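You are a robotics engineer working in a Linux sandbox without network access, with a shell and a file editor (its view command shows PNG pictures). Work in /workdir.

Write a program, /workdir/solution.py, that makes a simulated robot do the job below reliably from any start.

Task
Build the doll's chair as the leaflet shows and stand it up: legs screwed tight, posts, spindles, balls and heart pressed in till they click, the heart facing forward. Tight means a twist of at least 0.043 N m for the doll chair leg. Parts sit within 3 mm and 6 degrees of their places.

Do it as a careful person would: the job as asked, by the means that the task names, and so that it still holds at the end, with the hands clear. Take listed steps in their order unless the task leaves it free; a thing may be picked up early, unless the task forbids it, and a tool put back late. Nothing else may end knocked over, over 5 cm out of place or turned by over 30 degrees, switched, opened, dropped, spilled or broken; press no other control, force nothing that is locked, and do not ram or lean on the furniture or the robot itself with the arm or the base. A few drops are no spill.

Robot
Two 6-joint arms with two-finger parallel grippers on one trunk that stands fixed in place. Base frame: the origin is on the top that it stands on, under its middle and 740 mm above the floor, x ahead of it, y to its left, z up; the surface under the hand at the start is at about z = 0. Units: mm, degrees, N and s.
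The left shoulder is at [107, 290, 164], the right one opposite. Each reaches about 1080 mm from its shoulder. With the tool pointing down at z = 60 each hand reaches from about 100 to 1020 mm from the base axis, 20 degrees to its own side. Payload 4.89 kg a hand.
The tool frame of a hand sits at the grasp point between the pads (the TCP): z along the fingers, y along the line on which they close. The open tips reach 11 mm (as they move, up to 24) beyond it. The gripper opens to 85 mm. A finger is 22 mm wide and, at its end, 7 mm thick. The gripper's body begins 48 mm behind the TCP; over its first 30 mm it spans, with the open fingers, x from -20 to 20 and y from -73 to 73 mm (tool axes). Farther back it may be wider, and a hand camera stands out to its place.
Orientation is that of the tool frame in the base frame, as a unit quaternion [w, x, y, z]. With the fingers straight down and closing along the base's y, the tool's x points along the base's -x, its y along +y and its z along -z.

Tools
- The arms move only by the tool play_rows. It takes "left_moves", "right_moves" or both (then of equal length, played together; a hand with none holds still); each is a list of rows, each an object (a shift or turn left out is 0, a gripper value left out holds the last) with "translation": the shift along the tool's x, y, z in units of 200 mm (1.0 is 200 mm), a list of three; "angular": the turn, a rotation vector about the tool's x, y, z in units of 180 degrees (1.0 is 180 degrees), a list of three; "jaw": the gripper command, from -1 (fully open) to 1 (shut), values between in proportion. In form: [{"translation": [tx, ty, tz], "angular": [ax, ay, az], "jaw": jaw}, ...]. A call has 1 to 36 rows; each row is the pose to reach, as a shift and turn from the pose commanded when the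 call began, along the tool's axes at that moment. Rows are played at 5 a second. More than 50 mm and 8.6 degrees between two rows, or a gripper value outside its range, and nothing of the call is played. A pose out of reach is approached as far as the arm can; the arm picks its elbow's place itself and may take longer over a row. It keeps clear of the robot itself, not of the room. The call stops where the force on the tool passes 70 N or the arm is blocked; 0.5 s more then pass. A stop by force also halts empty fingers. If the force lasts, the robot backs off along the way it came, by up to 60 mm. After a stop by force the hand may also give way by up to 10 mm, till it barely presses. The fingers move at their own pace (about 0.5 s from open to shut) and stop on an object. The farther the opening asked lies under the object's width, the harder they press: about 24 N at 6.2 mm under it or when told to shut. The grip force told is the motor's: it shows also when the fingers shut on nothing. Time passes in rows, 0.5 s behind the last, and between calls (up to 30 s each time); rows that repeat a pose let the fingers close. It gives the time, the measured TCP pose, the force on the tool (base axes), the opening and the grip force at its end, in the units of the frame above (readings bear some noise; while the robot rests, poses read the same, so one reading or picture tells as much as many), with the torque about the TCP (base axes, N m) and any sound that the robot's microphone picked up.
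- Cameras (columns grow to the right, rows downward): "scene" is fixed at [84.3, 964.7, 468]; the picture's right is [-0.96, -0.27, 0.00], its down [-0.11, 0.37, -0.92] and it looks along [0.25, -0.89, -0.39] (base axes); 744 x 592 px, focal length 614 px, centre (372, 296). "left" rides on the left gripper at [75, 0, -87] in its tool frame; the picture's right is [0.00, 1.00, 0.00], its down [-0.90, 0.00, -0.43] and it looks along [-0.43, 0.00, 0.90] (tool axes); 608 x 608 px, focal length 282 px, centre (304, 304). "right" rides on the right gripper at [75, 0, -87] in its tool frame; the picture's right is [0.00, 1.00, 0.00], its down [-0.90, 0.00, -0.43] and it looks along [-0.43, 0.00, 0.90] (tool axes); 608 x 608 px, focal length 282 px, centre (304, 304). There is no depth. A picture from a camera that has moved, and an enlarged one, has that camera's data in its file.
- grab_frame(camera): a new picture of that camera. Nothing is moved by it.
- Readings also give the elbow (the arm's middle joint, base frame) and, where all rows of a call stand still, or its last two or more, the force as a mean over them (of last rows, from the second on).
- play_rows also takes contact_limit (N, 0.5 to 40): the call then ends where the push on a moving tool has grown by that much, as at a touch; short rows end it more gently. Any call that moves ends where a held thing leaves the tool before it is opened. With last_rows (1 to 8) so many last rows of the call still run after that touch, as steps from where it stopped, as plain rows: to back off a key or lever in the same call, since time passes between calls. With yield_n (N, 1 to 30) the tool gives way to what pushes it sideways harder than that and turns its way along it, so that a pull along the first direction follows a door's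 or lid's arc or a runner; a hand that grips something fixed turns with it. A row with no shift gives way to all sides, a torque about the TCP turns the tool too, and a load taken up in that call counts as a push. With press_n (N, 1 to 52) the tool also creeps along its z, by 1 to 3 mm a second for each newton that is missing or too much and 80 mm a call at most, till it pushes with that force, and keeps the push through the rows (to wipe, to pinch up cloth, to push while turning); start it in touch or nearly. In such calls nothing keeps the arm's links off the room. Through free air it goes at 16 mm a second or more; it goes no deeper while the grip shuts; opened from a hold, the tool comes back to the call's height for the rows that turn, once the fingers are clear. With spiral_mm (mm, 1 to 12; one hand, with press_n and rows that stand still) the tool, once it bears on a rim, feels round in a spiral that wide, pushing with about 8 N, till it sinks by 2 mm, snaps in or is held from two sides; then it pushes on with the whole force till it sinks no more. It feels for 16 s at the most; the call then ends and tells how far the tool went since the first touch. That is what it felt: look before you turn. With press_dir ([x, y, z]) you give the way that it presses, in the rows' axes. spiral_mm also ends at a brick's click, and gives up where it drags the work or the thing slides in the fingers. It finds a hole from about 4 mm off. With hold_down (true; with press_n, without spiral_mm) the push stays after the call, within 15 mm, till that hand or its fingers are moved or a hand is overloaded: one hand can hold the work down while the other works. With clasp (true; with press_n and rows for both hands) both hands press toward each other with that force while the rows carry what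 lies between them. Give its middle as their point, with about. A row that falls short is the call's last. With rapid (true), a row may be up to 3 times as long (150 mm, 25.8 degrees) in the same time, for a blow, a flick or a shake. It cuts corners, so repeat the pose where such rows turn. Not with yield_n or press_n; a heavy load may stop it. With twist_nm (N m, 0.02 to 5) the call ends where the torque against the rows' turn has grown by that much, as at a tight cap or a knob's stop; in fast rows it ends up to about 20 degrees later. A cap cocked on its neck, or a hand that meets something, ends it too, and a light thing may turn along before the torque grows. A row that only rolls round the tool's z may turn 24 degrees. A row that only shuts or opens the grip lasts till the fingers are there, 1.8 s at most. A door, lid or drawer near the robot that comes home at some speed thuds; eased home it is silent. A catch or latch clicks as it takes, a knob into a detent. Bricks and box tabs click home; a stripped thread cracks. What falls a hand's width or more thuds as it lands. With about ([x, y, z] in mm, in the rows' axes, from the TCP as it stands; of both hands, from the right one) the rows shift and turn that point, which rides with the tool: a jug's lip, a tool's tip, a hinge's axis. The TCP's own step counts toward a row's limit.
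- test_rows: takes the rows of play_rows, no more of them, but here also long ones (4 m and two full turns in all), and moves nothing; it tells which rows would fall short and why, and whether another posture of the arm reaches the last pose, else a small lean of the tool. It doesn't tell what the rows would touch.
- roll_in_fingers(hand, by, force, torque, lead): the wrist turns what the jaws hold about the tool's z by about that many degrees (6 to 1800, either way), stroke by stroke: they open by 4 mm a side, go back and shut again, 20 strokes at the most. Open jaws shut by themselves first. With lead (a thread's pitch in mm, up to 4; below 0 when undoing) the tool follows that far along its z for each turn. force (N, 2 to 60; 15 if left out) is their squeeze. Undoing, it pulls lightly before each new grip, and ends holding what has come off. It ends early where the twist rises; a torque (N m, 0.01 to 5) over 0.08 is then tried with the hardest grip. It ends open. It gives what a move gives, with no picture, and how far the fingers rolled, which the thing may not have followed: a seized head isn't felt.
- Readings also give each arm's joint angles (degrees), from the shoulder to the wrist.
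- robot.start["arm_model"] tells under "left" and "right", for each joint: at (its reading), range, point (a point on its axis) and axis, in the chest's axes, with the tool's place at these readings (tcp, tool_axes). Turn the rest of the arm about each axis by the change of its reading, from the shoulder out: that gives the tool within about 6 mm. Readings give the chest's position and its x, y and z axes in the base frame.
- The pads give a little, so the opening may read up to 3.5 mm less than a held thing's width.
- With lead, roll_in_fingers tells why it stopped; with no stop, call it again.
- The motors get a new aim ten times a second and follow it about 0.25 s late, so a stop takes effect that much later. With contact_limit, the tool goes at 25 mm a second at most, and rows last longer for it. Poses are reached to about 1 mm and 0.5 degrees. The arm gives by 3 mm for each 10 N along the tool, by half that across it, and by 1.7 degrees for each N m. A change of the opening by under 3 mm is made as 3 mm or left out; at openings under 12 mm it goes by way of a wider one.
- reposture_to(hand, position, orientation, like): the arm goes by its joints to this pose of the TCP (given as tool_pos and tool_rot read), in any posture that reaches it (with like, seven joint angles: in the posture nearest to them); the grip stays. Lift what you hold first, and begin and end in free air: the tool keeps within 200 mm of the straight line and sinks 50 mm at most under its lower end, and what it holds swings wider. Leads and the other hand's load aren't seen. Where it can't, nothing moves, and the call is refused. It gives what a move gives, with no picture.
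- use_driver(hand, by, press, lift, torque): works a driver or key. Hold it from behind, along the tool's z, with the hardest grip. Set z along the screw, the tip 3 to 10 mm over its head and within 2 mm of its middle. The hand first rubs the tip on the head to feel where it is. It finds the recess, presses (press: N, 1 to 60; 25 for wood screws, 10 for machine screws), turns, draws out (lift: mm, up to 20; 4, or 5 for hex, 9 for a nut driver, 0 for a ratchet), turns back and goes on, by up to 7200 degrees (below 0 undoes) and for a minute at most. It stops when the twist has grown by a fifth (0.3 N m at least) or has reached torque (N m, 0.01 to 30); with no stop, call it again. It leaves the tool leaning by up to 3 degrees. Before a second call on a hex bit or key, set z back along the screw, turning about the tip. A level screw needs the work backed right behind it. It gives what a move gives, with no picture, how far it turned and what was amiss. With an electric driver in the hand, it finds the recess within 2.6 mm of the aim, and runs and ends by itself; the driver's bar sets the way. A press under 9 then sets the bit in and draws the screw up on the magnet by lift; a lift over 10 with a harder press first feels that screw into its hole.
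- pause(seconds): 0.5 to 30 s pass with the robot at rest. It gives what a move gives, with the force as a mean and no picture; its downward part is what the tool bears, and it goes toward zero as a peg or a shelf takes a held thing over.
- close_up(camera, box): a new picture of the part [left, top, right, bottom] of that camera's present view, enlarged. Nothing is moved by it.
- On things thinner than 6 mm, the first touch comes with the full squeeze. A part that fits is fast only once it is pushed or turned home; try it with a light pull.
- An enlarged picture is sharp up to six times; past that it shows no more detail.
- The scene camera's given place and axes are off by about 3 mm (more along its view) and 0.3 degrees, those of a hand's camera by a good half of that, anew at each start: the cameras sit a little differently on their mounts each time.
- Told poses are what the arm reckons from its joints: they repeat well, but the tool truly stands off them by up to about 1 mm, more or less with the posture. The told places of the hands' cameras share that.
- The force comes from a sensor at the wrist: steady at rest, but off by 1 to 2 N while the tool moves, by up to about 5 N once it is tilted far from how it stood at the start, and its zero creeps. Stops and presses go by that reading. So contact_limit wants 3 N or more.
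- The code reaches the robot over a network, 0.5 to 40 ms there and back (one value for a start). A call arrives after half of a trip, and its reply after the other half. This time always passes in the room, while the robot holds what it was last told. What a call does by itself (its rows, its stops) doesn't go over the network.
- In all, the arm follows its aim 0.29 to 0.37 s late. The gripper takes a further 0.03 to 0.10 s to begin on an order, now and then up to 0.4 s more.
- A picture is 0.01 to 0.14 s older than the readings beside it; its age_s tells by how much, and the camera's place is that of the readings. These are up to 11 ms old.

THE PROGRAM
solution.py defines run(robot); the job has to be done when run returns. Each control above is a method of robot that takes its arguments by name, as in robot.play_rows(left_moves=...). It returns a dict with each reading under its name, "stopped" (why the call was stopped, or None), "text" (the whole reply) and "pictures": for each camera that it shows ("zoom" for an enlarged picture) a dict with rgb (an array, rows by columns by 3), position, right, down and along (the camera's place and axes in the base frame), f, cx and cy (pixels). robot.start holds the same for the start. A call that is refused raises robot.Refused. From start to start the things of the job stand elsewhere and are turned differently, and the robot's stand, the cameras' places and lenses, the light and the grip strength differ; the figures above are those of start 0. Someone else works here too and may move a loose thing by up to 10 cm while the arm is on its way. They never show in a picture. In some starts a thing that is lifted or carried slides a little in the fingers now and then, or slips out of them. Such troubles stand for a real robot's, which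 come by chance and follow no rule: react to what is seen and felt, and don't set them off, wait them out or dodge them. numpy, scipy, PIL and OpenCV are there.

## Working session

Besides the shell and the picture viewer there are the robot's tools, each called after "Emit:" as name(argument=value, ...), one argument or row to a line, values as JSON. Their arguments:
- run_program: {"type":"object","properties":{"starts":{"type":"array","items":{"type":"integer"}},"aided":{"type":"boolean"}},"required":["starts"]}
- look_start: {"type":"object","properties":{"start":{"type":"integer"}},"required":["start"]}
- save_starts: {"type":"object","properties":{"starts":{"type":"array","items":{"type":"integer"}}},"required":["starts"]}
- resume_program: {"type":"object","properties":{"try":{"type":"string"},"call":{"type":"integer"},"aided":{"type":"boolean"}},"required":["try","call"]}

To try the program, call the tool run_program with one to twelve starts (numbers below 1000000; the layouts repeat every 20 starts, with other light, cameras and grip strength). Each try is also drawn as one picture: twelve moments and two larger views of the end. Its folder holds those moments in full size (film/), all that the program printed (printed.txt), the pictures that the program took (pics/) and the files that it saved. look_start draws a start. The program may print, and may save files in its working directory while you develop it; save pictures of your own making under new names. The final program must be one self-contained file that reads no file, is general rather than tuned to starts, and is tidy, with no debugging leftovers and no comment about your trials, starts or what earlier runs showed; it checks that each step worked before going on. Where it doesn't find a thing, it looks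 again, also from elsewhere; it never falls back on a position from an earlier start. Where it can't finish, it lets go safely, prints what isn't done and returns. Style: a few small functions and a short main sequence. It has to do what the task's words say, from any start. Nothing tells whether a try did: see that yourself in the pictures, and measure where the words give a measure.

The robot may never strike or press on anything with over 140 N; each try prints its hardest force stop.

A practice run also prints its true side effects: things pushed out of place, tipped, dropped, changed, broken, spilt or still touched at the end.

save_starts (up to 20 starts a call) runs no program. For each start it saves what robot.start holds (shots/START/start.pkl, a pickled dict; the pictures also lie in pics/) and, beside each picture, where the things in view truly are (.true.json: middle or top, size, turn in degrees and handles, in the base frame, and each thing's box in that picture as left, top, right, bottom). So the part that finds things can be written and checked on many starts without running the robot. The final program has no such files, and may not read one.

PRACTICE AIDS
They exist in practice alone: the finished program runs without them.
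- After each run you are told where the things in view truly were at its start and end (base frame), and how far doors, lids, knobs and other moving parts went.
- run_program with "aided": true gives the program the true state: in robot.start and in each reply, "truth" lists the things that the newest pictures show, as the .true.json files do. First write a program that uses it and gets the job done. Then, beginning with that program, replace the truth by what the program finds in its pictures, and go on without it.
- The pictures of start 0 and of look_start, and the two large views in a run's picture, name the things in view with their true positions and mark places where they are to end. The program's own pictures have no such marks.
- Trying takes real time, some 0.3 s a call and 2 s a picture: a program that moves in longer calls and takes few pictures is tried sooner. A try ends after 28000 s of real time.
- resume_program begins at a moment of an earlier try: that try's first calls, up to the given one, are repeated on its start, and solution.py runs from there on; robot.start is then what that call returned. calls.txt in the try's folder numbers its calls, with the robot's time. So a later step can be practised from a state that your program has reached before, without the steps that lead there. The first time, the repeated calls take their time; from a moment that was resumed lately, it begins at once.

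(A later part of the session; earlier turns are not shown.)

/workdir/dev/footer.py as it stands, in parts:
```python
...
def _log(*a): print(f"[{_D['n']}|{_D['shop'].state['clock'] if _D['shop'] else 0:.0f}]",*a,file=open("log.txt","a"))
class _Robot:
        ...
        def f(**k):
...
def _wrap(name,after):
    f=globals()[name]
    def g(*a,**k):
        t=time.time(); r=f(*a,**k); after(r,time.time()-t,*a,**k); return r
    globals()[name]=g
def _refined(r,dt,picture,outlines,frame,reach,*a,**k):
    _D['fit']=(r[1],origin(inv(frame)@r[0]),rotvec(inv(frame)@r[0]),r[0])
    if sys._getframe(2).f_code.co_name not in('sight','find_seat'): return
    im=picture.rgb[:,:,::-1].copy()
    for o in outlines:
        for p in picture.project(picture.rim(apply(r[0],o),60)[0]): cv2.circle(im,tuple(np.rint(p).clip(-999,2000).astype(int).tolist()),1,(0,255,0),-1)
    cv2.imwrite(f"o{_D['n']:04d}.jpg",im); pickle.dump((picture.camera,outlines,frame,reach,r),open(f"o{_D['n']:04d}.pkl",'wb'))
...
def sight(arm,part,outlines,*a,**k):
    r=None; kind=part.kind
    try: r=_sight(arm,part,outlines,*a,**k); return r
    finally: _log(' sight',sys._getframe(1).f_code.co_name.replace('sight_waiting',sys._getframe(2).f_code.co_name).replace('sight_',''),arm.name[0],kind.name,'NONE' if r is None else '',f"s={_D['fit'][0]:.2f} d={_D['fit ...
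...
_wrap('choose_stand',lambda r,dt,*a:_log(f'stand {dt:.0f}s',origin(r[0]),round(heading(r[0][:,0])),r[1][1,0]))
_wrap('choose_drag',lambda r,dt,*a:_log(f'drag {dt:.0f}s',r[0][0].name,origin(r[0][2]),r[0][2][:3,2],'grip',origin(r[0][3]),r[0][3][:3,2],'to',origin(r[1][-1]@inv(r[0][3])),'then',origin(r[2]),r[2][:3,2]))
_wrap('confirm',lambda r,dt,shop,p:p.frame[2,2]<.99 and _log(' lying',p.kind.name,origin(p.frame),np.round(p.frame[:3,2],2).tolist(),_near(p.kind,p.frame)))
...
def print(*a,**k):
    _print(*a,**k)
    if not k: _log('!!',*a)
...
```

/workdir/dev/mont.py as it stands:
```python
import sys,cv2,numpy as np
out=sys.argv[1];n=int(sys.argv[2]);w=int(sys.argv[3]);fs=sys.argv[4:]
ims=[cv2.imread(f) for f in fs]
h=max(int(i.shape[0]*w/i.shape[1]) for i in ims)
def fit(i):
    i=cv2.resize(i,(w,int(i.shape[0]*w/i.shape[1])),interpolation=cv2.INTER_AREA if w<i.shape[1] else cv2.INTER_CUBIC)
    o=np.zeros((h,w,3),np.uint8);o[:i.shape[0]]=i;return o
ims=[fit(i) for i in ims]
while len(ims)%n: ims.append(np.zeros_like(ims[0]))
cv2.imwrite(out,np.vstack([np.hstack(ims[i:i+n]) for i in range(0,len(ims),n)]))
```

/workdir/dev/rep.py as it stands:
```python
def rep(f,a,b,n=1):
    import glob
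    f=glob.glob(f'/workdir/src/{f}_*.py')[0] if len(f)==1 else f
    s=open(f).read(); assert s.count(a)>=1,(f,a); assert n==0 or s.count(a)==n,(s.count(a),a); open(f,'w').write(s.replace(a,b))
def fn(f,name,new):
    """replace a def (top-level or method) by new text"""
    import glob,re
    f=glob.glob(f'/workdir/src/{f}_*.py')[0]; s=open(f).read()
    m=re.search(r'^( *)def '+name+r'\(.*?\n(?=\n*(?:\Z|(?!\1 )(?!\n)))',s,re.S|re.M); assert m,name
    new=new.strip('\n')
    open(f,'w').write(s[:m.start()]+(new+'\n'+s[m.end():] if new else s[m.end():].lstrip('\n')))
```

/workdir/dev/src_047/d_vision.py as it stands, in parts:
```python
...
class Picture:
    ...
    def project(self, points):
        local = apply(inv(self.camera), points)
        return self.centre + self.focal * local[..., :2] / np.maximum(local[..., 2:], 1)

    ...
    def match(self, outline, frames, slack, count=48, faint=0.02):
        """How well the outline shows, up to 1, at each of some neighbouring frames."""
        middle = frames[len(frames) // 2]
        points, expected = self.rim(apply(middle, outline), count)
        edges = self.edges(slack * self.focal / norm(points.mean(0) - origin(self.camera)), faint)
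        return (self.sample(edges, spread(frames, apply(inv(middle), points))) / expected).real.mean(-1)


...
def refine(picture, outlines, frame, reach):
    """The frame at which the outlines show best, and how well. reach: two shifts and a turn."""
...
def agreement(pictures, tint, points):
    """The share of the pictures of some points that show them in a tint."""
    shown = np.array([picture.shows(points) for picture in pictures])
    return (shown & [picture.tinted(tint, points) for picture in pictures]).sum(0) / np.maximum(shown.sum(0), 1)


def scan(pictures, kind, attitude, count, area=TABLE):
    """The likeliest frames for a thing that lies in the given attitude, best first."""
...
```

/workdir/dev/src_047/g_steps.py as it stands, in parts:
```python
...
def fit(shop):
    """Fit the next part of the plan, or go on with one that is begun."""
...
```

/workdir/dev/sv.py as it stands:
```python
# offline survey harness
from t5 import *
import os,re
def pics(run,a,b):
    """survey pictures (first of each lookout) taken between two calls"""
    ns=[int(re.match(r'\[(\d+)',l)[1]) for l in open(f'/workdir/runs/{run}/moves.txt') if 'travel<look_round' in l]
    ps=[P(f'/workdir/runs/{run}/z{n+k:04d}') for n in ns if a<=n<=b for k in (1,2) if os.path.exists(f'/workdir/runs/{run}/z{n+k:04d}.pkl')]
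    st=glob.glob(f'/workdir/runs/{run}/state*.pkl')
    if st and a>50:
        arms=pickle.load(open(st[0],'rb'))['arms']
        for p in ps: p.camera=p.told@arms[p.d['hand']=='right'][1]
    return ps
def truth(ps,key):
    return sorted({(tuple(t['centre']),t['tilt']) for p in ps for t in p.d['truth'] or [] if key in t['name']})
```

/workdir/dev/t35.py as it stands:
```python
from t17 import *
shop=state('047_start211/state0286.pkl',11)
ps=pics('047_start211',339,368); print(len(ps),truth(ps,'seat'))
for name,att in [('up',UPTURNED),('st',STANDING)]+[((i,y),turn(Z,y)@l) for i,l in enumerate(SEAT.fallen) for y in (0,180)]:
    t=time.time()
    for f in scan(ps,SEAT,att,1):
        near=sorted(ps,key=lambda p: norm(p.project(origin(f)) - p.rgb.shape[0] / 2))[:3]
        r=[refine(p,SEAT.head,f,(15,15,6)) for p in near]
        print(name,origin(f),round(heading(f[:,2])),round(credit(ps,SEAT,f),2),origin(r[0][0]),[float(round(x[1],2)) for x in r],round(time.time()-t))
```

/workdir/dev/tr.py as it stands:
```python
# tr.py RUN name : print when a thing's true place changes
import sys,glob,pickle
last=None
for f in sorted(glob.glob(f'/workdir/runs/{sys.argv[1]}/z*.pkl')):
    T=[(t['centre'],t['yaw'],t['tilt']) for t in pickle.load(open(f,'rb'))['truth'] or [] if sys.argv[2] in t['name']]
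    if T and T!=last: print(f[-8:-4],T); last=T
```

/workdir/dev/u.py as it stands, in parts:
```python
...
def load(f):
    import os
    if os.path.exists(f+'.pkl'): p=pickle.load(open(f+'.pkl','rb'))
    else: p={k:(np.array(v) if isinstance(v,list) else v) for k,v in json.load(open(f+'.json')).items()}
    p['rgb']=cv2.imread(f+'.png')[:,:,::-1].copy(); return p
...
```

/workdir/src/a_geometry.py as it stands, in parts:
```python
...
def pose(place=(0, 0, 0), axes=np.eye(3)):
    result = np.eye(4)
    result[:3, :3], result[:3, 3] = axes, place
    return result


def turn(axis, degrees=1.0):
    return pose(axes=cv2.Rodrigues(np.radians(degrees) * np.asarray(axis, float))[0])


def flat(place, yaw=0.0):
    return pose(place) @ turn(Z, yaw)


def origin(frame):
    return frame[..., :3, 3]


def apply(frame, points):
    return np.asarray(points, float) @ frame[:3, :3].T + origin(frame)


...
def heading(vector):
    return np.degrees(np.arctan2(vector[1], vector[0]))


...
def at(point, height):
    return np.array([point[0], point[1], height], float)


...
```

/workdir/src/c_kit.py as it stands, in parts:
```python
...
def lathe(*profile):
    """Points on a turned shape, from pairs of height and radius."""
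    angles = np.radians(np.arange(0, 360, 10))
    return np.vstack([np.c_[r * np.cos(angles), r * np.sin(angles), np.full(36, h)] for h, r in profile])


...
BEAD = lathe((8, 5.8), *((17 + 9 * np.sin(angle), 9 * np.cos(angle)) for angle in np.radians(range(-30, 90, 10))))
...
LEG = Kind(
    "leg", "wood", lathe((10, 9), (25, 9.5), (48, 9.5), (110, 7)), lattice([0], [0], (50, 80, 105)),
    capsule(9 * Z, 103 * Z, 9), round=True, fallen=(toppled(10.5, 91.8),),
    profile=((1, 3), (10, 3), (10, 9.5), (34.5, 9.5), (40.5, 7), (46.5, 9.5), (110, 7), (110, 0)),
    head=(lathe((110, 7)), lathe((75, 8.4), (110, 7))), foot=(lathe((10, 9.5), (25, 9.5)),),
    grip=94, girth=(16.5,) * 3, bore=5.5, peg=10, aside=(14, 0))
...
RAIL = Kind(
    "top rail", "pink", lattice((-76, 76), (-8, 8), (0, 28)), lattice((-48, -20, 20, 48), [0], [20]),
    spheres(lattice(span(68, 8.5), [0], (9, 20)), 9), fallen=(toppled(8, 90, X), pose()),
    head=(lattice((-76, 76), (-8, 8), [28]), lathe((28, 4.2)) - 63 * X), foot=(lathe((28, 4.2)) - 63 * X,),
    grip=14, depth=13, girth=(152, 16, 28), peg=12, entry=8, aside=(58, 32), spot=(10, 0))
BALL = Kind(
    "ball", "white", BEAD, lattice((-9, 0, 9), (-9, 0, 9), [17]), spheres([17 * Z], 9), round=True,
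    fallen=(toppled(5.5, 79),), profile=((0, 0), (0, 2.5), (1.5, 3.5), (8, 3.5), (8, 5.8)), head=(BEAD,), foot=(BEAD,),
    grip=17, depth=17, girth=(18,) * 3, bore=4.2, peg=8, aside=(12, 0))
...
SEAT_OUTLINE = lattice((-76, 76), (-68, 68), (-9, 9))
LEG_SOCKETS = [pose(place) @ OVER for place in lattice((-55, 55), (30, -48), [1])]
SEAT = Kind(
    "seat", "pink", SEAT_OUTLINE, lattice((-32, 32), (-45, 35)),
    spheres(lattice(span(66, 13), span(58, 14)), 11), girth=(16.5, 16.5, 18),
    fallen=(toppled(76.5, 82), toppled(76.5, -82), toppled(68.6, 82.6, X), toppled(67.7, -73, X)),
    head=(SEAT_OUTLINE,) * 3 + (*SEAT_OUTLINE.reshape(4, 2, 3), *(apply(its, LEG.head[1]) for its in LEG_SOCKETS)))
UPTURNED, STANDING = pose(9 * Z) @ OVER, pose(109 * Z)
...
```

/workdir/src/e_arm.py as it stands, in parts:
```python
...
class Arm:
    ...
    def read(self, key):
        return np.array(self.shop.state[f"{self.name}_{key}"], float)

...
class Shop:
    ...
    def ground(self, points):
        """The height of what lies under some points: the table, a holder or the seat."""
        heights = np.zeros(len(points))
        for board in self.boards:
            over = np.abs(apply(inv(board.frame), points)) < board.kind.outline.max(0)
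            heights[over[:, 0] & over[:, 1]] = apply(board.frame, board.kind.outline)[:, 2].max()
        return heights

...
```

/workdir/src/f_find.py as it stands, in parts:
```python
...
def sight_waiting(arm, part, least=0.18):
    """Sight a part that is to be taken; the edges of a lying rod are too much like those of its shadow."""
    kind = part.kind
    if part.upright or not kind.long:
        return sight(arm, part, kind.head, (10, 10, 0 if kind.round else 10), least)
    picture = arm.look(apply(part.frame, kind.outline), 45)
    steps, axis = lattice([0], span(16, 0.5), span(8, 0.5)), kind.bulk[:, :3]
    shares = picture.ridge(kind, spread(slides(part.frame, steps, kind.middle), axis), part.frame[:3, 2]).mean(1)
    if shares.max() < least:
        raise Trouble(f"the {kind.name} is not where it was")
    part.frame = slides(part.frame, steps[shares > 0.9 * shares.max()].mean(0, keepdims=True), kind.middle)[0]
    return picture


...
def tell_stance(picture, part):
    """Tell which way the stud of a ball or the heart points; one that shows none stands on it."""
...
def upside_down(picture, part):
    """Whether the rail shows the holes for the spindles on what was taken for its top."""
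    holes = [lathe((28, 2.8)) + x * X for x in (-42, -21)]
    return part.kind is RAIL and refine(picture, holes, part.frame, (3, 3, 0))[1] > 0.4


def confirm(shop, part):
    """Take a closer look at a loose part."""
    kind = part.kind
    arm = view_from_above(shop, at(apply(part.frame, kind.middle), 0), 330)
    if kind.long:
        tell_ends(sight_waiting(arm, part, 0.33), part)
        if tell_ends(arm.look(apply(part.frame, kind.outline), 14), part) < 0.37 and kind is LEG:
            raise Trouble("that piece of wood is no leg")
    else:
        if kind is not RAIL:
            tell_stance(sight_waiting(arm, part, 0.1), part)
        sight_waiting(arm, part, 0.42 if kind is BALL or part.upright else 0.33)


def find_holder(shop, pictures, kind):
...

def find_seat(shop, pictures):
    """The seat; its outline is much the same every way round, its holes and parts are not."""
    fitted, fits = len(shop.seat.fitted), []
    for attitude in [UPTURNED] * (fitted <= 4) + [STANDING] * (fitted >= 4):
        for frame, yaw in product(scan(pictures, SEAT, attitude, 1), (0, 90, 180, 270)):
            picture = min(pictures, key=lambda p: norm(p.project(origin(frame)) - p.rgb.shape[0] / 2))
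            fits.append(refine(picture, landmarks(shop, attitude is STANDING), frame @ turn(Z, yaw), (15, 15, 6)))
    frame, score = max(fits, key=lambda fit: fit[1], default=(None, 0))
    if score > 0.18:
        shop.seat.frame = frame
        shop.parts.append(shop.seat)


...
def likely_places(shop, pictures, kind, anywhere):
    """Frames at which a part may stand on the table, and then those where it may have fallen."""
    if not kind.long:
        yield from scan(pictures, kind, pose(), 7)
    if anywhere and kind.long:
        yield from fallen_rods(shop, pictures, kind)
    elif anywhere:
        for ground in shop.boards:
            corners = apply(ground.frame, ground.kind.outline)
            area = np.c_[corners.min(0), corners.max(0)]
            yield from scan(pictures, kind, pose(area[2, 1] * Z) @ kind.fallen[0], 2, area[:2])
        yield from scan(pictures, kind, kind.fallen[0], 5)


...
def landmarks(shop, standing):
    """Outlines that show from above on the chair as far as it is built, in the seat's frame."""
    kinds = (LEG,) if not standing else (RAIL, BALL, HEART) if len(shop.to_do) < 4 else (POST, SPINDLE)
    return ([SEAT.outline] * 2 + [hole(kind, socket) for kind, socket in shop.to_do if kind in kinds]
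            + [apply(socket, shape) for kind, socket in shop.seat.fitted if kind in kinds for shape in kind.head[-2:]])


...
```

View /workdir/dev/m.jpg

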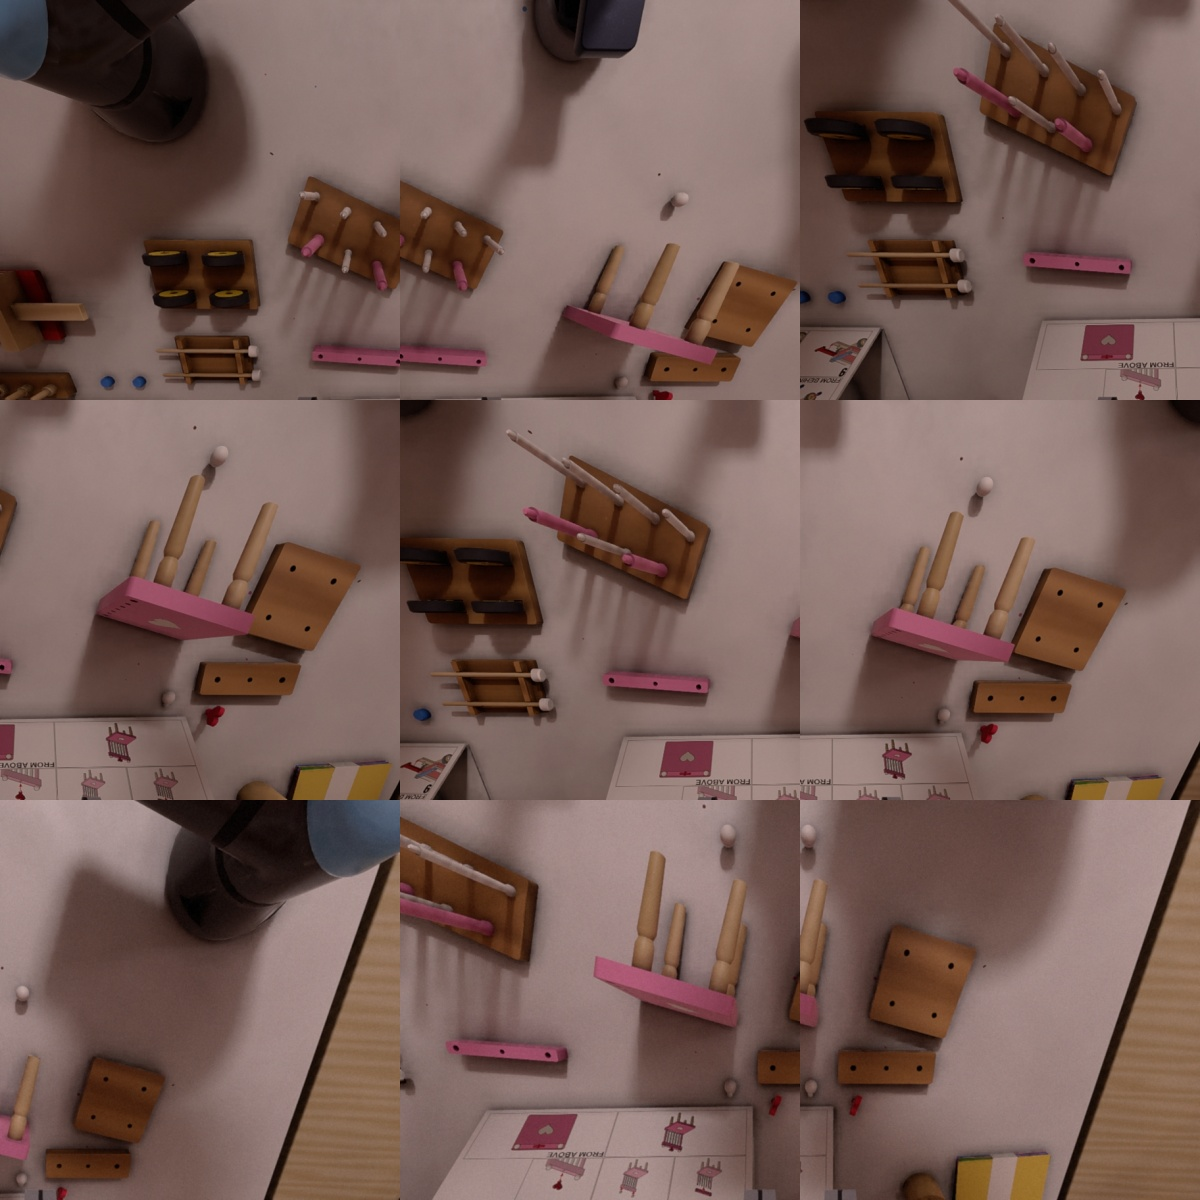

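```bash
cd /workdir/dev; cat > e.py <<'E'
from rep import *
rep('c','''(SEAT_OUTLINE,) * 3 + (*SEAT_OUTLINE.reshape(4, 2, 3), *(apply(its, LEG.head[1]) for its in LEG_SOCKETS)))''','''(SEAT_OUTLINE,) * 3 + tuple(apply(socket, shape) for socket in LEG_SOCKETS for shape in LEG.head))''')
fn('f','find_seat','''
def chair_on_its_side(pictures):
    """The likeliest frame, if any, for a chair that lies on an edge of its seat and two legs."""
    attitudes = [turn(Z, yaw) @ lying for lying, yaw in product(SEAT.fallen, (0, 180))]
    frames = [frame for attitude in attitudes for frame in scan(pictures, SEAT, attitude, 1)]
    legs = np.vstack([apply(socket, LEG.probes) for socket in LEG_SOCKETS])
    return sorted(frames, key=lambda frame: -agreement(pictures, LEG.tint, apply(frame, legs)).mean())[:1]


def find_seat(shop, pictures, anywhere):
    """The seat; its outline is much the same every way round, its holes and parts are not."""
    fitted, fits = len(shop.seat.fitted), []
    frames = [frame @ turn(Z, yaw) for attitude in [UPTURNED] * (fitted <= 4) + [STANDING] * (fitted >= 4)
              for frame, yaw in product(scan(pictures, SEAT, attitude, 1), (0, 90, 180, 270))]
    for frame in frames + (chair_on_its_side(pictures) if anywhere and fitted == 4 else []):
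        picture = min(pictures, key=lambda p: norm(p.project(origin(frame)) - p.rgb.shape[0] / 2))
        fits.append(refine(picture, landmarks(shop, frame[2, 2] > 0.7), frame, (15, 15, 6)))
    frame, score = max(fits, key=lambda fit: fit[1], default=(None, 0))
    if score > 0.18:
        shop.seat.frame = frame
        shop.parts.append(shop.seat)
''')
rep('f','    find_seat(shop, pictures)\n','    find_seat(shop, pictures, anywhere)\n')
rep('f','''    if part.upright or not kind.long:
        return sight(arm, part, kind.head, (10, 10, 0 if kind.round else 10), least)
''','''    if part.upright or not kind.long:
        outlines = [kind.outline] if kind is RAIL and not part.upright else kind.head
        return sight(arm, part, outlines, (10, 10, 0 if kind.round else 10), least)
''')
rep('f','''    else:
        if kind is not RAIL:
            tell_stance(sight_waiting(arm, part, 0.1), part)
        sight_waiting(arm, part, 0.42 if kind is BALL or part.upright else 0.33)
''','''    elif kind.small:
        tell_stance(sight_waiting(arm, part, 0.1), part)
        sight_waiting(arm, part, 0.42 if kind is BALL or part.upright else 0.33)
    elif upside_down(sight_waiting(arm, part, 0.42), part):
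        part.frame = part.frame @ kind.flip
''')
rep('f','''        for ground in shop.boards:
            corners = apply(ground.frame, ground.kind.outline)
            area = np.c_[corners.min(0), corners.max(0)]
            yield from scan(pictures, kind, pose(area[2, 1] * Z) @ kind.fallen[0], 2, area[:2])
''','''        for ground, lying in product(shop.boards, kind.fallen):
            corners = apply(ground.frame, ground.kind.outline)
            area = np.c_[corners.min(0), corners.max(0)]
            yield from scan(pictures, kind, pose(area[2, 1] * Z) @ lying, 2, area[:2])
''')
rep('/workdir/dev/footer.py',[l for l in open('/workdir/dev/footer.py') if l.startswith("_wrap('choose_drag'")][0],'''_wrap('take',lambda r,dt,shop,arm,part,f,g:g[2,2]>-.7 and _log('hold',arm.name,origin(f),f[:3,2],'grip',origin(g),g[:3,2]))
_wrap('pass_on',lambda r,dt,*a:_log('passed to',r.name,'at',origin(r.load.frame),'source',origin(r.source)))
''')
rep('/workdir/dev/footer.py',"not in('sight','find_seat'): return","not in('sight','find_seat','upside_down'): return\n    if sys._getframe(2).f_code.co_name=='upside_down': _log(f' underside {r[1]:.2f}')")
E
python3 e.py; sed -i 's/round(time.time()-t))/round(agreement(ps,"wood",apply(f,np.vstack([apply(s,LEG.probes) for s in LEG_SOCKETS]))).mean(),2))/' t35.py; python3 t35.py; cat inject_off.py; cat sh
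```

```text
10 [((365.0, 110.0, 77.0), 82)]
(0, 0) [370.56 111.21  76.5 ] 163 0.09 [367.32  92.43  76.5 ] [0.14, 0.11, 0.08] 0.09
(0, 180) [365.44 108.79  76.5 ] -17 0.27 [371.15 126.51  76.5 ] [0.33, 0.33, 0.31] 0.21
(1, 0) [366.56 111.21  76.5 ] -17 0.26 [366.31 109.28  76.5 ] [0.42, 0.38, 0.37] 1.0
(1, 180) [369.44 112.79  76.5 ] 163 0.08 [372.07 109.3   76.5 ] [0.14, 0.11, 0.08] 0.09
(2, 0) [367.38 112.17  68.6 ] -15 0.3 [370.66 108.32  68.6 ] [0.17, 0.17, 0.2] 0.32
(2, 180) [ 532.64 -111.99   68.6 ] -179 0.12 [ 542.37 -122.02   68.6 ] [0.1, 0.13, 0.06] 0.0
(3, 180) [381.41 115.62  67.7 ] -15 0.21 [393.02 114.72  67.7 ] [0.17, 0.13, 0.13] 0.31
# dev only: open the fingers part of the way through a carry
TRIES=4
_drops={2:0.7,11:0.5}
_travel=Arm.travel
def _t(s,target,opening=None):
    n=len(s.shop.seat.fitted)
    if s.load and s.load.kind is s.shop.next and n in _drops:
        way=[s.chain.tool(a) for a in s.route(target,s.opening)]
        s.play(way[:max(1,int(len(way)*_drops.pop(n)))]); _log('DROP at',origin(s.load.frame)); s.release(); raise Trouble('test drop')
    _travel(s,target,opening)
Arm.travel=_t
#!/bin/bash
# short log
grep -v 'confirm . [a-z ]* \(NONE\| s=0.[0-3]\)\|sight chair\|heard: snap\|sight \(take\|load\|line_up\|confirm\) . [a-z ]*  s=0.[3-9].*err=\[ *-\?[01]\.[0-9]* *-\?[01]\.[0-9]* *-\?[01]\.[0-9 ]*\] dyaw=-\?[01]\.[0-9] tilt=\([01]\|179\|180\)$' /workdir/runs/$1/log.txt | sed -E 's/ r=\[[^]]*\]//; s/ +/ /g; s/dyaw=0.0 //' | cut -c1-${2:-170} | awk '/ grip .*lean 0$| in after [0-9] calls|DONE/{ if(/DONE/) printf "%s D%s ", $1,$3; next} {print}' | head -${3:-40}; echo
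```

```bash
cd /workdir/dev; cat > inject.py <<'E'
TRIES=3
_sv=survey
def survey(shop,anywhere=False): _sv(shop,True)
E
./mk runs/047_start211/state0286.pkl
```

```text
1860 solution.py
```

Emit:
resume_program(
  try="047_start211",
  call=338,
  aided=true,
)

```text
start 211: the program ran to its end; ended at 1975 s after 628 calls; force stops 0; side effects: none; picture: runs/048_start211/film.png
truly, at the start (base frame, mm): doll chair seat middle [361.0, 58.0, 9.0], turned 93.0 degrees; chair top rail middle [434.0, -155.0, 14.0], turned 86.0 degrees; doll chair leg middle [326.0, 347.0, 65.0], turned -104.0 degrees; doll chair leg middle [312.0, 289.0, 65.0], turned -104.0 degrees; doll chair leg middle [384.0, 333.0, 65.0], turned -104.0 degrees; doll chair leg middle [370.0, 275.0, 65.0], turned -104.0 degrees; chair back post middle [289.0, -131.0, 81.0], turned 67.0 degrees; chair back post middle [253.0, -214.0, 81.0], turned 67.0 degrees; chair spindle middle [271.0, -173.0, 79.0], turned 67.0 degrees; chair spindle middle [252.0, -91.0, 79.0], turned 67.0 degrees; chair spindle middle [234.0, -132.0, 79.0], turned 67.0 degrees; chair spindle middle [216.0, -174.0, 79.0], turned 67.0 degrees; chair spindle middle [198.0, -215.0, 79.0], turned 67.0 degrees; chair ball finial middle [413.0, 169.0, 13.0], turned 68.0 degrees; chair ball finial middle [199.0, 168.0, 13.0], turned -30.0 degrees; wooden heart middle [508.0, 229.0, 19.0], turned 158.0 degrees
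truly, at the end (base frame, mm): doll chair seat middle [295.0, 39.0, 109.0], turned 68.0 degrees; chair top rail middle [244.0, 60.0, 252.0], turned 68.0 degrees; doll chair leg middle [287.0, 101.0, 55.0], turned -66.0 degrees; doll chair leg middle [246.0, -1.0, 55.0], turned -66.0 degrees; doll chair leg middle [319.0, -30.0, 55.0], turned -67.0 degrees; chair back post middle [220.0, 1.0, 179.0], turned 68.0 degrees; chair back post middle [267.0, 118.0, 179.0], turned 69.0 degrees; chair spindle middle [259.0, 98.0, 177.0], turned 98.0 degrees; chair spindle middle [243.0, 59.0, 177.0], turned 84.0 degrees; chair spindle middle [251.0, 79.0, 177.0], turned 53.0 degrees; chair spindle middle [228.0, 21.0, 177.0], turned 83.0 degrees; chair spindle middle [236.0, 40.0, 177.0], turned 68.0 degrees; chair ball finial middle [427.0, 191.0, 8.0], turned 8.0 degrees; chair ball finial middle [221.0, 1.0, 271.0], turned -52.0 degrees; wooden heart middle [508.0, 229.0, 19.0], turned 158.0 degrees
Trouble: the ball is not where it was.
Trouble: the ball did not find its hole.
Trouble: the ball is not where it was.
Stopped: 3 tries in a row failed. Not done: ball, heart.
```

```bash
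cd /workdir; dev/sh 048_start211 200 45
```

```text
[30|758] underside 0.06
[33|766] sight confirm l ball s=0.45 d=[ 0. -0. 0.2] at [500.5 158.1 5.5] err=[-0.1 -1.1 -0. ] tilt=79
[33|766] lying ball [500.5 158.1 5.5] [-0.97, 0.14, 0.19] err=[-0.1 -1.1 -0. ] tilt=79
[39|776] survey 112s 268 seat [367 109]; leg [349 311]; spin [ 247 -163]; spin [ 270 -173]; spin [ 215 -174]; spin [ 233 -132]; post [ 287 -131]; post [ 252 -214]; spin [250 -91]; spin [ 197 -215]; kn
[41|786] sight approach l seat s=0.36 d=[ 0.3 0.2 -2. ] at [364.9 109.7 76.5] err=[-0.1 -0.3 -0.5] dyaw=0.1 tilt=82
[44|794] hold left [366.9 109.4 76.5] [ 1. -0.3 0.1] grip [62. 0. 0.] [-1. 0. 0.]
[49|809] sight approach r seat s=0.33 d=[-1. 0.5 -0. ] at [300. 58.9 200. ] err=[-0. -2.1 0. ] dyaw=-0.4 tilt=180
[55|826] passed to right at [300. 58.9 200. ] source [300. 40. 11.]
[59|839] stand 113s [295. 40. 109.] 70 1.0
[80|928] D4 [83|940] sight approach r post s=0.44 d=[-0.2 -1.5 0. ] at [ 253.6 -214.7 10. ] err=[ 0.6 -0.7 0. ] tilt=0
[105|977] D5 [107|981] sight approach r post s=0.48 d=[-0.1 -1.9 0. ] at [ 289.1 -131.9 10. ] err=[ 0.1 -0.9 0. ] tilt=0
[130|1019] D6 [132|1024] sight approach r spindle s=0.34 d=[ 0.6 -1.6 -0. ] at [ 216.6 -174.2 10. ] err=[ 0.6 -0.2 -0. ] tilt=0
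[154|1062] D7 [156|1066] sight approach r spindle s=0.34 d=[ 0.2 -1.3 0. ] at [ 198.7 -215.5 10. ] err=[ 0.7 -0.5 0. ] tilt=0
[178|1103] D8 [180|1108] sight approach r spindle s=0.33 d=[ 0.6 -1.8 -0. ] at [251.9 -91.5 10. ] err=[-0.1 -0.5 -0. ] tilt=0
[202|1146] D9 [204|1150] sight approach r spindle s=0.39 d=[-0.1 -2. 0. ] at [ 234.5 -132.7 10. ] err=[ 0.5 -0.7 -0. ] tilt=0
[226|1189] D10 [228|1193] sight approach r spindle s=0.35 d=[ 0.9 -1.7 0. ] at [ 271.6 -173.3 10. ] err=[ 0.6 -0.3 0. ] tilt=0
[251|1234] D11 [253|1239] sight approach r top rail s=0.75 d=[ 0.8 -1.1 0. ] at [ 434.3 -155.5 0. ] err=[ 0.3 -0.5 0. ] dyaw=0.1 tilt=0
[275|1287] D12 [278|1296] sight approach l ball s=0.46 d=[-0.2 -0.1 0. ] at [198.9 167.4 0. ] err=[-0.1 -0.6 0. ] tilt=0
[301|1333] D13 [303|1338] sight approach l ball s=0.30 d=[ 0. -0.6 0.2] at [500.4 158.7 5.5] err=[-0.3 -0.5 -0. ] tilt=79
[307|1346] hold left [500.5 158.1 5.5] [-1. 0.1 0.2] grip [-14.7 0. 19.9] [ 1. 0. -0.2]
[315|1364] sight confirm l ball s=0.42 d=[-0.1 1.5 -0.5] at [465.4 142.5 6. ] err=[ 1.6 -0.7 0.4] tilt=67
[316|1364] !! Trouble: the ball is not where it was.
[373|1499] sight confirm l ball s=0.45 d=[-0.2 0.9 -0.8] at [455.8 141. 5.5] err=[-0.8 -1.5 -0. ] tilt=67
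[417|1596] sight confirm l ball s=0.40 d=[ 2.8 -1.8 0. ] at [458.8 156.2 0. ] err=[-0.2 1.2 5. ] tilt=67
[418|1596] sight confirm l ball s=0.43 d=[-0. 0. -0.] at [461. 140.6 5.5] err=[ 0.6 -1.7 -0. ] tilt=67
[418|1596] lying ball [461. 140.6 5.5] [-0.1, 0.98, 0.19] err=[ 0.6 -1.7 -0. ] tilt=67
[421|1600] survey 279s 371 seat [294 40]; leg [348 311]; spin [ 249 -164]; knob [456 271]; ball [461 141]; hear [508 228]
[421|1600] grip 0s left ball [461. 140.6 5.5] lean 48
[423|1609] sight approach l ball s=0.34 d=[0.1 0.1 0.7] at [460.7 141.3 5.5] err=[ 0.4 -1. -0. ] tilt=67
[427|1618] hold left [461. 140.6 5.5] [-0.1 1. 0.2] grip [-15.1 0. 30.6] [ 0.7 0. -0.7]
[432|1628] sight load l ball s=0.33 d=[-3.6 0. -0. ] at [263.5 109.9 316.9] err=[ 1.6 3.9 -0.1] tilt=11
[438|1639] sight load l ball s=0.32 d=[ 0.3 -0.4 -0. ] at [261.6 106.9 275.9] err=[ 1.7 3.8 -0.1] tilt=11
[535|1749] !! Trouble: the ball did not find its hole.
[567|1829] sight confirm l ball s=0.42 d=[3.4 0.6 0. ] at [457.4 158.6 0. ] err=[-0.6 1.6 5. ] tilt=66
[609|1932] sight confirm l ball s=0.45 d=[-0.1 0.3 -0.6] at [454.4 143.1 5.5] err=[-1.2 -1.4 -0. ] tilt=66
[610|1932] sight confirm l ball s=0.46 d=[ 0.2 -0.3 1. ] at [464.7 144.4 5.5] err=[ 1.1 -1.2 -0. ] tilt=66
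[610|1932] lying ball [464.7 144.4 5.5] [-0.43, 0.88, 0.19] err=[ 1.1 -1.2 -0. ] tilt=66
[613|1936] survey 174s 278 seat [294 38]; leg [347 311]; spin [ 249 -162]; knob [456 271]; ball [465 144]; hear [508 228]
[615|1944] sight approach l ball s=0.29 d=[0.2 0.7 0.9] at [463.7 144.9 5.5] err=[ 0.1 -0.6 -0. ] tilt=66
[619|1952] hold left [464.7 144.4 5.5] [-0.4 0.9 0.2] grip [-14.7 0. 19.9] [ 1. 0. -0.2]
[627|1969] !! Trouble: the ball is not where it was.
[627|1969] !! Stopped: 3 tries in a row failed. Not done: ball, heart.
```

```bash
cd /workdir; r=runs/048_start211; python3 dev/mont.py dev/m.jpg 4 300 $r/o0033.jpg $r/o0315.jpg $r/o0316.jpg $r/o0418.jpg $r/o0423.jpg $r/o0432.jpg $r/o0438.jpg $r/o0627.jpg;  dev/mv 048_start211 305 314; dev/mv 048_start211 424 430; dev/mv 048_start211 439 445; python3 dev/tr.py 048_start211 ball | tail -22 | cut -c1-150
```

```text
[305|1343.5] l touch<take {3} p=[483.9,160.8,23.5] q6=-32.5 F=[-0.6,-0.6,0.6] T=[0.06,-0.07,0.01] w=31.9 g=0.1 STOP
[306|1344.8] l take p=[483.9,161.0,24.5] q6=-32.5 F=[-0.4,-0.4,-0.2] T=[0.06,-0.07,0.03] w=31.9 g=0.1 
[307|1345.8] l grasp<take p=[483.9,161.0,24.8] q6=-32.0 F=[-0.7,-0.6,-0.1] T=[0.1,-0.13,0.01] w=18.4 g=34.9 
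[308|1347.2] l lift<draw_out p=[483.6,161.0,49.9] q6=-32.0 F=[-0.9,-0.1,-0.7] T=[0.02,-0.13,-0.01] w=18.4 g=34.8 held err=[ 0.4 1.4 -0.2] dyaw=0.0 tilt=71
[309|1348.3] l lift<draw_out p=[484.5,161.0,49.0] q6=-32.0 F=[-0.6,-0.4,-0.1] T=[0.06,-0.1,0.0] w=18.4 g=35.2 held err=[ 0.3 0.4 -0.1] dyaw=0.0 tilt=71
[310|1351.9] l travel<put_back p=[459.9,159.4,74.0] q6=-90.5 F=[0.0,-0.5,-0.3] T=[0.08,0.0,-0.01] w=18.4 g=34.7 held err=[ 1.4 -0.3 -0.1] dyaw=0.0 tilt=71
[311|1357.8] l touch<put_back {3} p=[460.2,159.0,24.5] q6=-90.4 F=[-0.7,-0.5,0.8] T=[0.07,-0.13,0.03] w=18.4 g=34.4 STOP held err=[ 1.7 -0.7 0.4] dyaw=0.0 tilt=71
[312|1358.9] l release<let_go p=[460.2,159.0,24.5] q6=-90.4 F=[-0.6,-0.6,0.0] T=[0.09,-0.09,0.02] w=34.4 g=0.0 
[313|1360.2] l let_go<put_back p=[459.8,159.2,79.7] q6=-90.4 F=[-0.8,-0.6,-0.8] T=[0.09,-0.13,0.0] w=34.4 g=0.1 
[314|1363.6] l travel<view_from_above p=[436.6,115.8,329.6] q6=-97.1 F=[-0.3,0.0,-0.3] T=[-0.02,-0.05,0.0] w=34.4 g=0.1 
[424|1612.8] l take<pick {6} p=[458.0,168.6,39.9] q6=95.7 F=[0.3,0.4,0.1] T=[0.02,0.05,0.01] w=31.2 g=0.0 
[425|1615.1] l touch<take {3} p=[458.3,168.8,26.0] q6=95.7 F=[-0.1,0.6,1.2] T=[0.05,-0.02,0.04] w=31.2 g=0.2 STOP
[426|1616.4] l take p=[458.2,168.9,27.8] q6=95.7 F=[-0.1,0.5,-0.2] T=[0.0,-0.02,0.02] w=31.2 g=0.0 
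[427|1617.8] l grasp<take p=[458.2,168.9,27.8] q6=95.7 F=[0.1,0.3,-0.5] T=[0.0,0.0,0.01] w=17.3 g=34.8 
[428|1619.3] l lift<pick p=[458.2,168.8,52.3] q6=95.7 F=[0.0,0.0,-1.3] T=[-0.03,-0.01,0.02] w=17.3 g=35.2 held err=[-0.4 -0.5 1.2] dyaw=0.0 tilt=68
[429|1620.3] l lift<pick p=[458.6,167.6,51.5] q6=95.9 F=[0.2,0.5,-0.5] T=[-0.03,0.02,0.0] w=17.3 g=34.8 held err=[ 0. -0.7 1.4] dyaw=0.0 tilt=68
[430|1627.9] l travel<carry p=[267.8,120.6,347.5] q6=-120.4 F=[1.0,0.6,0.0] T=[0.03,0.11,-0.06] w=17.3 g=35.0 held err=[ 0.3 0.6 -0.1] dyaw=0.0 tilt=11
[439|1641.8] l ease<feel_in {6} p=[271.4,130.1,300.2] q6=-122.9 F=[0.5,0.1,0.6] T=[0.14,0.03,-0.01] w=17.3 g=34.6 held err=[0.7 3.3 0.2] dyaw=0.0 tilt=11
[440|1643.0] l settle<feel_in p=[270.5,129.9,299.0] q6=-122.9 F=[0.7,0.4,0.6] T=[0.11,0.04,-0.03] w=17.3 g=34.8 held err=[ 0.8 3.1 -0. ] dyaw=0.0 tilt=11
[441|1644.3] l settle<feel_in p=[271.5,129.9,299.0] q6=-122.9 F=[0.6,0.3,0.4] T=[0.09,0.05,-0.02] w=17.3 g=35.2 held err=[ 0.8 3.1 -0. ] dyaw=0.0 tilt=11
[442|1645.5] l touch<feel_in {3} p=[271.7,130.1,296.8] q6=-122.9 F=[0.8,0.7,0.5] T=[0.04,0.07,-0.02] w=17.3 g=35.1 STOP held err=[ 1. 3.3 -0.2] dyaw=0.0 tilt=11
[443|1646.4] l feel_in<feel_in p=[271.6,130.2,298.8] q6=-122.9 F=[0.7,0.1,0.0] T=[0.07,0.07,-0.03] w=17.3 g=35.2 held err=[ 0.9 3.4 -0.2] dyaw=0.0 tilt=11
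[444|1647.6] l settle<feel_in p=[270.5,130.0,298.9] q6=-122.9 F=[0.8,0.4,-0.1] T=[0.03,0.08,-0.04] w=17.3 g=34.7 held err=[ 0.8 3.2 -0.1] dyaw=0.0 tilt=11
[445|1648.8] l touch<feel_in {3} p=[270.8,129.8,296.8] q6=-122.9 F=[0.5,0.1,1.0] T=[0.11,0.04,-0.04] w=17.3 g=34.9 STOP held err=[ 1.1 3. -0.2] dyaw=0.0 tilt=11
0005 [([488.0, 161.0, 8.0], 79.0, 79), ([199.0, 168.0, 13.0], -30.0, 0)]
0285 [([488.0, 161.0, 8.0], 79.0, 79), ([217.0, -9.0, 330.0], -52.0, 0)]
0291 [([488.0, 161.0, 8.0], 79.0, 79), ([215.0, -10.0, 289.0], -52.0, 0)]
0303 [([488.0, 161.0, 8.0], 79.0, 79), ([220.0, 2.0, 271.0], -52.0, 0)]
0315 [([459.0, 155.0, 8.0], 1.0, 67), ([220.0, 2.0, 271.0], -52.0, 0)]
0431 [([262.0, 106.0, 330.0], 144.0, 11), ([220.0, 2.0, 271.0], -52.0, 0)]
0437 [([260.0, 103.0, 289.0], 144.0, 11), ([220.0, 2.0, 271.0], -52.0, 0)]
0542 [([458.0, 157.0, 8.0], -1.0, 66), ([221.0, 1.0, 271.0], -52.0, 0)]
0627 [([427.0, 191.0, 8.0], 8.0, 79), ([221.0, 1.0, 271.0], -52.0, 0)]
```

View /workdir/dev/m.jpg

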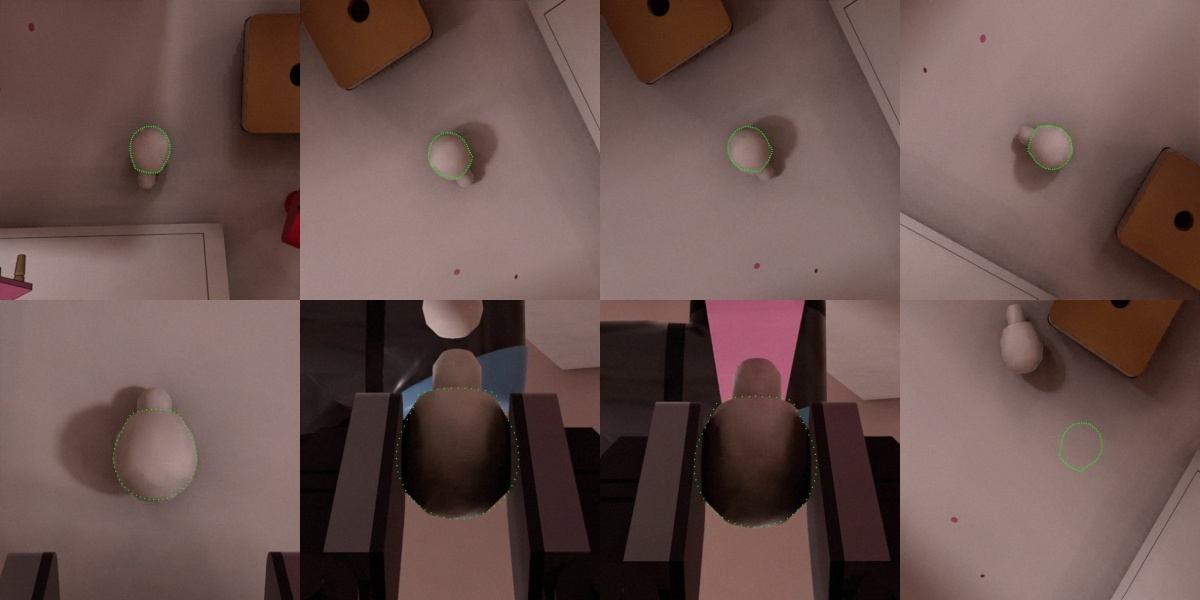

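```bash
cd /workdir; cat > dev/t36.py <<'E'
import re,glob,numpy as np
T=[];F=[]
for f in sorted(glob.glob('/workdir/runs/0[34]*/log.txt')):
    if int(f.split('/')[-2][:3])<40: continue
    L=open(f).read().split('\n')
    for a,l in zip(L,L[1:]):
        m=re.match(r'\[(\d+)\|.*sight confirm . ball (NONE)? *s=([\d.]+).*err=\[([^\]]*)\].*tilt=(\d+)',l)
        if m and a.startswith(f'[{int(m[1])-1}|') and 'confirm' in a:
            e=np.linalg.norm(np.array(m[4].split(),float)); (T if e<8 else F).append((float(m[3]),int(m[5]) if e<8 else round(e),f.split('/')[-2][:3]+f.split('/')[-2][9:]+':'+m[1]))
print(sorted(T)); print(len(F),sorted(F)[::-1][:25])
E
python3 dev/t36.py; python3 dev/mont.py dev/m.jpg 2 600 runs/048_start211/z0438.png runs/048_start211/z0627.png
```

```text
[(0.37, 66, '048211:568'), (0.39, 67, '048211:345'), (0.41, 67, '048211:316'), (0.41, 67, '048211:374'), (0.43, 67, '048211:418'), (0.45, 79, '048211:33'), (0.46, 66, '048211:610'), (0.59, 0, '047211:317'), (0.59, 0, '047218:320'), (0.61, 0, '047216:330'), (0.64, 0, '047216:327'), (0.64, 0, '048211:36'), (0.65, 0, '04677:213'), (0.66, 0, '047211:320'), (0.66, 0, '047214:336'), (0.68, 0, '047218:323'), (0.69, 0, '04677:209'), (0.7, 0, '04677:847'), (0.7, 0, '047214:339'), (0.71, 0, '04677:721'), (0.71, 0, '04677:725'), (0.71, 0, '04677:916'), (0.71, 0, '047217:351'), (0.71, 0, '047217:846'), (0.72, 0, '04677:474'), (0.72, 0, '04677:602'), (0.72, 0, '04677:912'), (0.72, 0, '047217:757'), (0.73, 0, '04677:538'), (0.73, 0, '04677:784'), (0.73, 0, '04677:976'), (0.73, 0, '047217:665'), (0.74, 0, '04677:787'), (0.74, 0, '047217:471'), (0.75, 0, '04677:534'), (0.75, 0, '04677:661'), (0.75, 0, '04677:665'), (0.75, 0, '04677:851'), (0.75, 0, '04677:980'), (0.76, 0, '04677:471'), (0.76, 0, '047217:619'), (0.76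, 0, '047217:662'), (0.76, 0, '047217:849'), (0.77, 0, '047217:474'), (0.77, 0, '047217:616'), (0.78, 0, '047217:711'), (0.78, 0, '047217:800'), (0.79, 0, '047217:347'), (0.79, 0, '047217:754'), (0.8, 0, '047217:708'), (0.81, 0, '047217:803'), (0.83, 0, '04677:598')]
23 [(0.34, 508, '048211:572'), (0.34, 476, '048211:578'), (0.32, 499, '048211:378'), (0.3, 96, '048211:362'), (0.29, 297, '048211:589'), (0.27, 97, '048211:381'), (0.26, 218, '048211:384'), (0.24, 464, '048211:352'), (0.23, 482, '048211:349'), (0.21, 280, '048211:365'), (0.2, 203, '048211:595'), (0.19, 334, '048211:604'), (0.19, 183, '048211:368'), (0.19, 145, '048211:586'), (0.18, 186, '048211:371'), (0.16, 497, '048211:575'), (0.16, 173, '048211:592'), (0.15, 556, '048211:582'), (0.15, 154, '048211:359'), (0.13, 484, '048211:355'), (0.13, 327, '048211:607'), (0.13, 234, '048211:598'), (0.13, 174, '048211:387')]
```

View /workdir/dev/m.jpg

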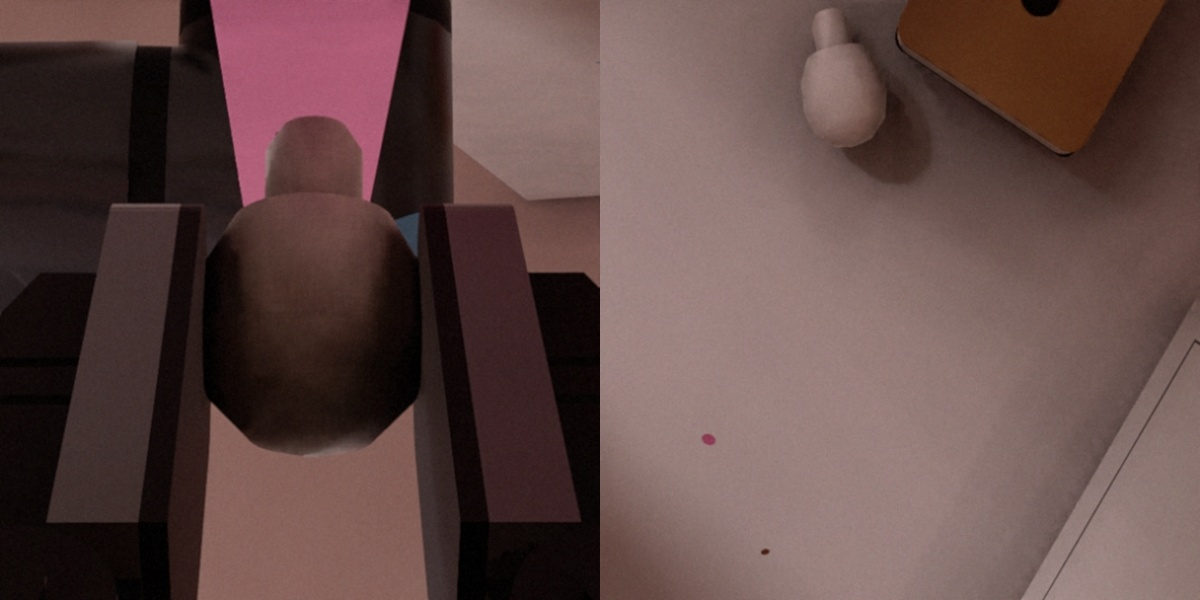

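```bash
cd /workdir/dev; cat > t37.py <<'E'
from t17 import *
from scipy.optimize import minimize
R='/workdir/runs/048_start211/'
def load(n,R=R):
    p=P(f'{R}z{n:04d}'); cam,_,fr,_,r=pickle.load(open(f'{R}o{n:04d}.pkl','rb')); p.camera=cam; return p,r[0]
if __name__=='__main__':
  S=[]
  for n,t in ((33,79),(303,79),(345,67),(374,67),(418,67),(423,67),(568,66),(610,66),(615,66),(36,0),(278,0)):
    p,f=load(n); c=apply(f,17*Z)
    if t: f=flat(at(c,9 if t>70 else 9.6),heading(f[:,2]))@turn(Y,t)@pose(-17*Z)
    S.append((p,f))
  def sc(o): return np.array([refine(p,[o],f,(2,2,0))[1] for p,f in S])
  print(sc(BEAD))
  for prof in [((8,5.8),(12.5,8.3),(17,9),(21.5,8.3),(26,4.5)),((8,5.8),(13,9),(21,9),(26,5)),((8,6),(12,8),(17,9),(22,7.8),(26,4)),((8,5.5),(12,8),(17,9),(22,7.5),(25,4.5),(26,1)),((8,6),(14,9),(20,9),(25,5),(26,1)),((8,6),(13,8.7),(20,8.7),(25,5),(26,1)),((8,5.5),(13,8.5),(17,9),(21,8.2),(25,4.8),(26,1)),((8,6.5),(13,8.5),(17,9),(21,8.2),(25,4.8),(26,1))]:
    s=sc(lathe(*prof)); print(s,round(s.mean(),3),prof)
E
python3 t37.py
```

```text
[0.46 0.34 0.41 0.42 0.44 0.35 0.44 0.48 0.4  0.64 0.46]
[0.41 0.36 0.45 0.31 0.5  0.4  0.41 0.35 0.37 0.64 0.47] 0.426 ((8, 5.8), (12.5, 8.3), (17, 9), (21.5, 8.3), (26, 4.5))
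[0.31 0.26 0.37 0.32 0.35 0.25 0.35 0.32 0.29 0.5  0.25] 0.323 ((8, 5.8), (13, 9), (21, 9), (26, 5))
[0.44 0.35 0.48 0.31 0.48 0.37 0.41 0.36 0.36 0.64 0.53] 0.429 ((8, 6), (12, 8), (17, 9), (22, 7.8), (26, 4))
[0.42 0.37 0.41 0.38 0.46 0.32 0.43 0.4  0.4  0.64 0.47] 0.428 ((8, 5.5), (12, 8), (17, 9), (22, 7.5), (25, 4.5), (26, 1))
[0.41 0.33 0.43 0.33 0.46 0.33 0.38 0.38 0.31 0.59 0.31] 0.388 ((8, 6), (14, 9), (20, 9), (25, 5), (26, 1))
[0.41 0.34 0.49 0.33 0.48 0.38 0.44 0.37 0.31 0.51 0.39] 0.403 ((8, 6), (13, 8.7), (20, 8.7), (25, 5), (26, 1))
[0.45 0.42 0.46 0.38 0.5  0.41 0.44 0.42 0.38 0.64 0.54] 0.459 ((8, 5.5), (13, 8.5), (17, 9), (21, 8.2), (25, 4.8), (26, 1))
[0.51 0.42 0.51 0.33 0.54 0.38 0.44 0.34 0.32 0.64 0.54] 0.451 ((8, 6.5), (13, 8.5), (17, 9), (21, 8.2), (25, 4.8), (26, 1))
```

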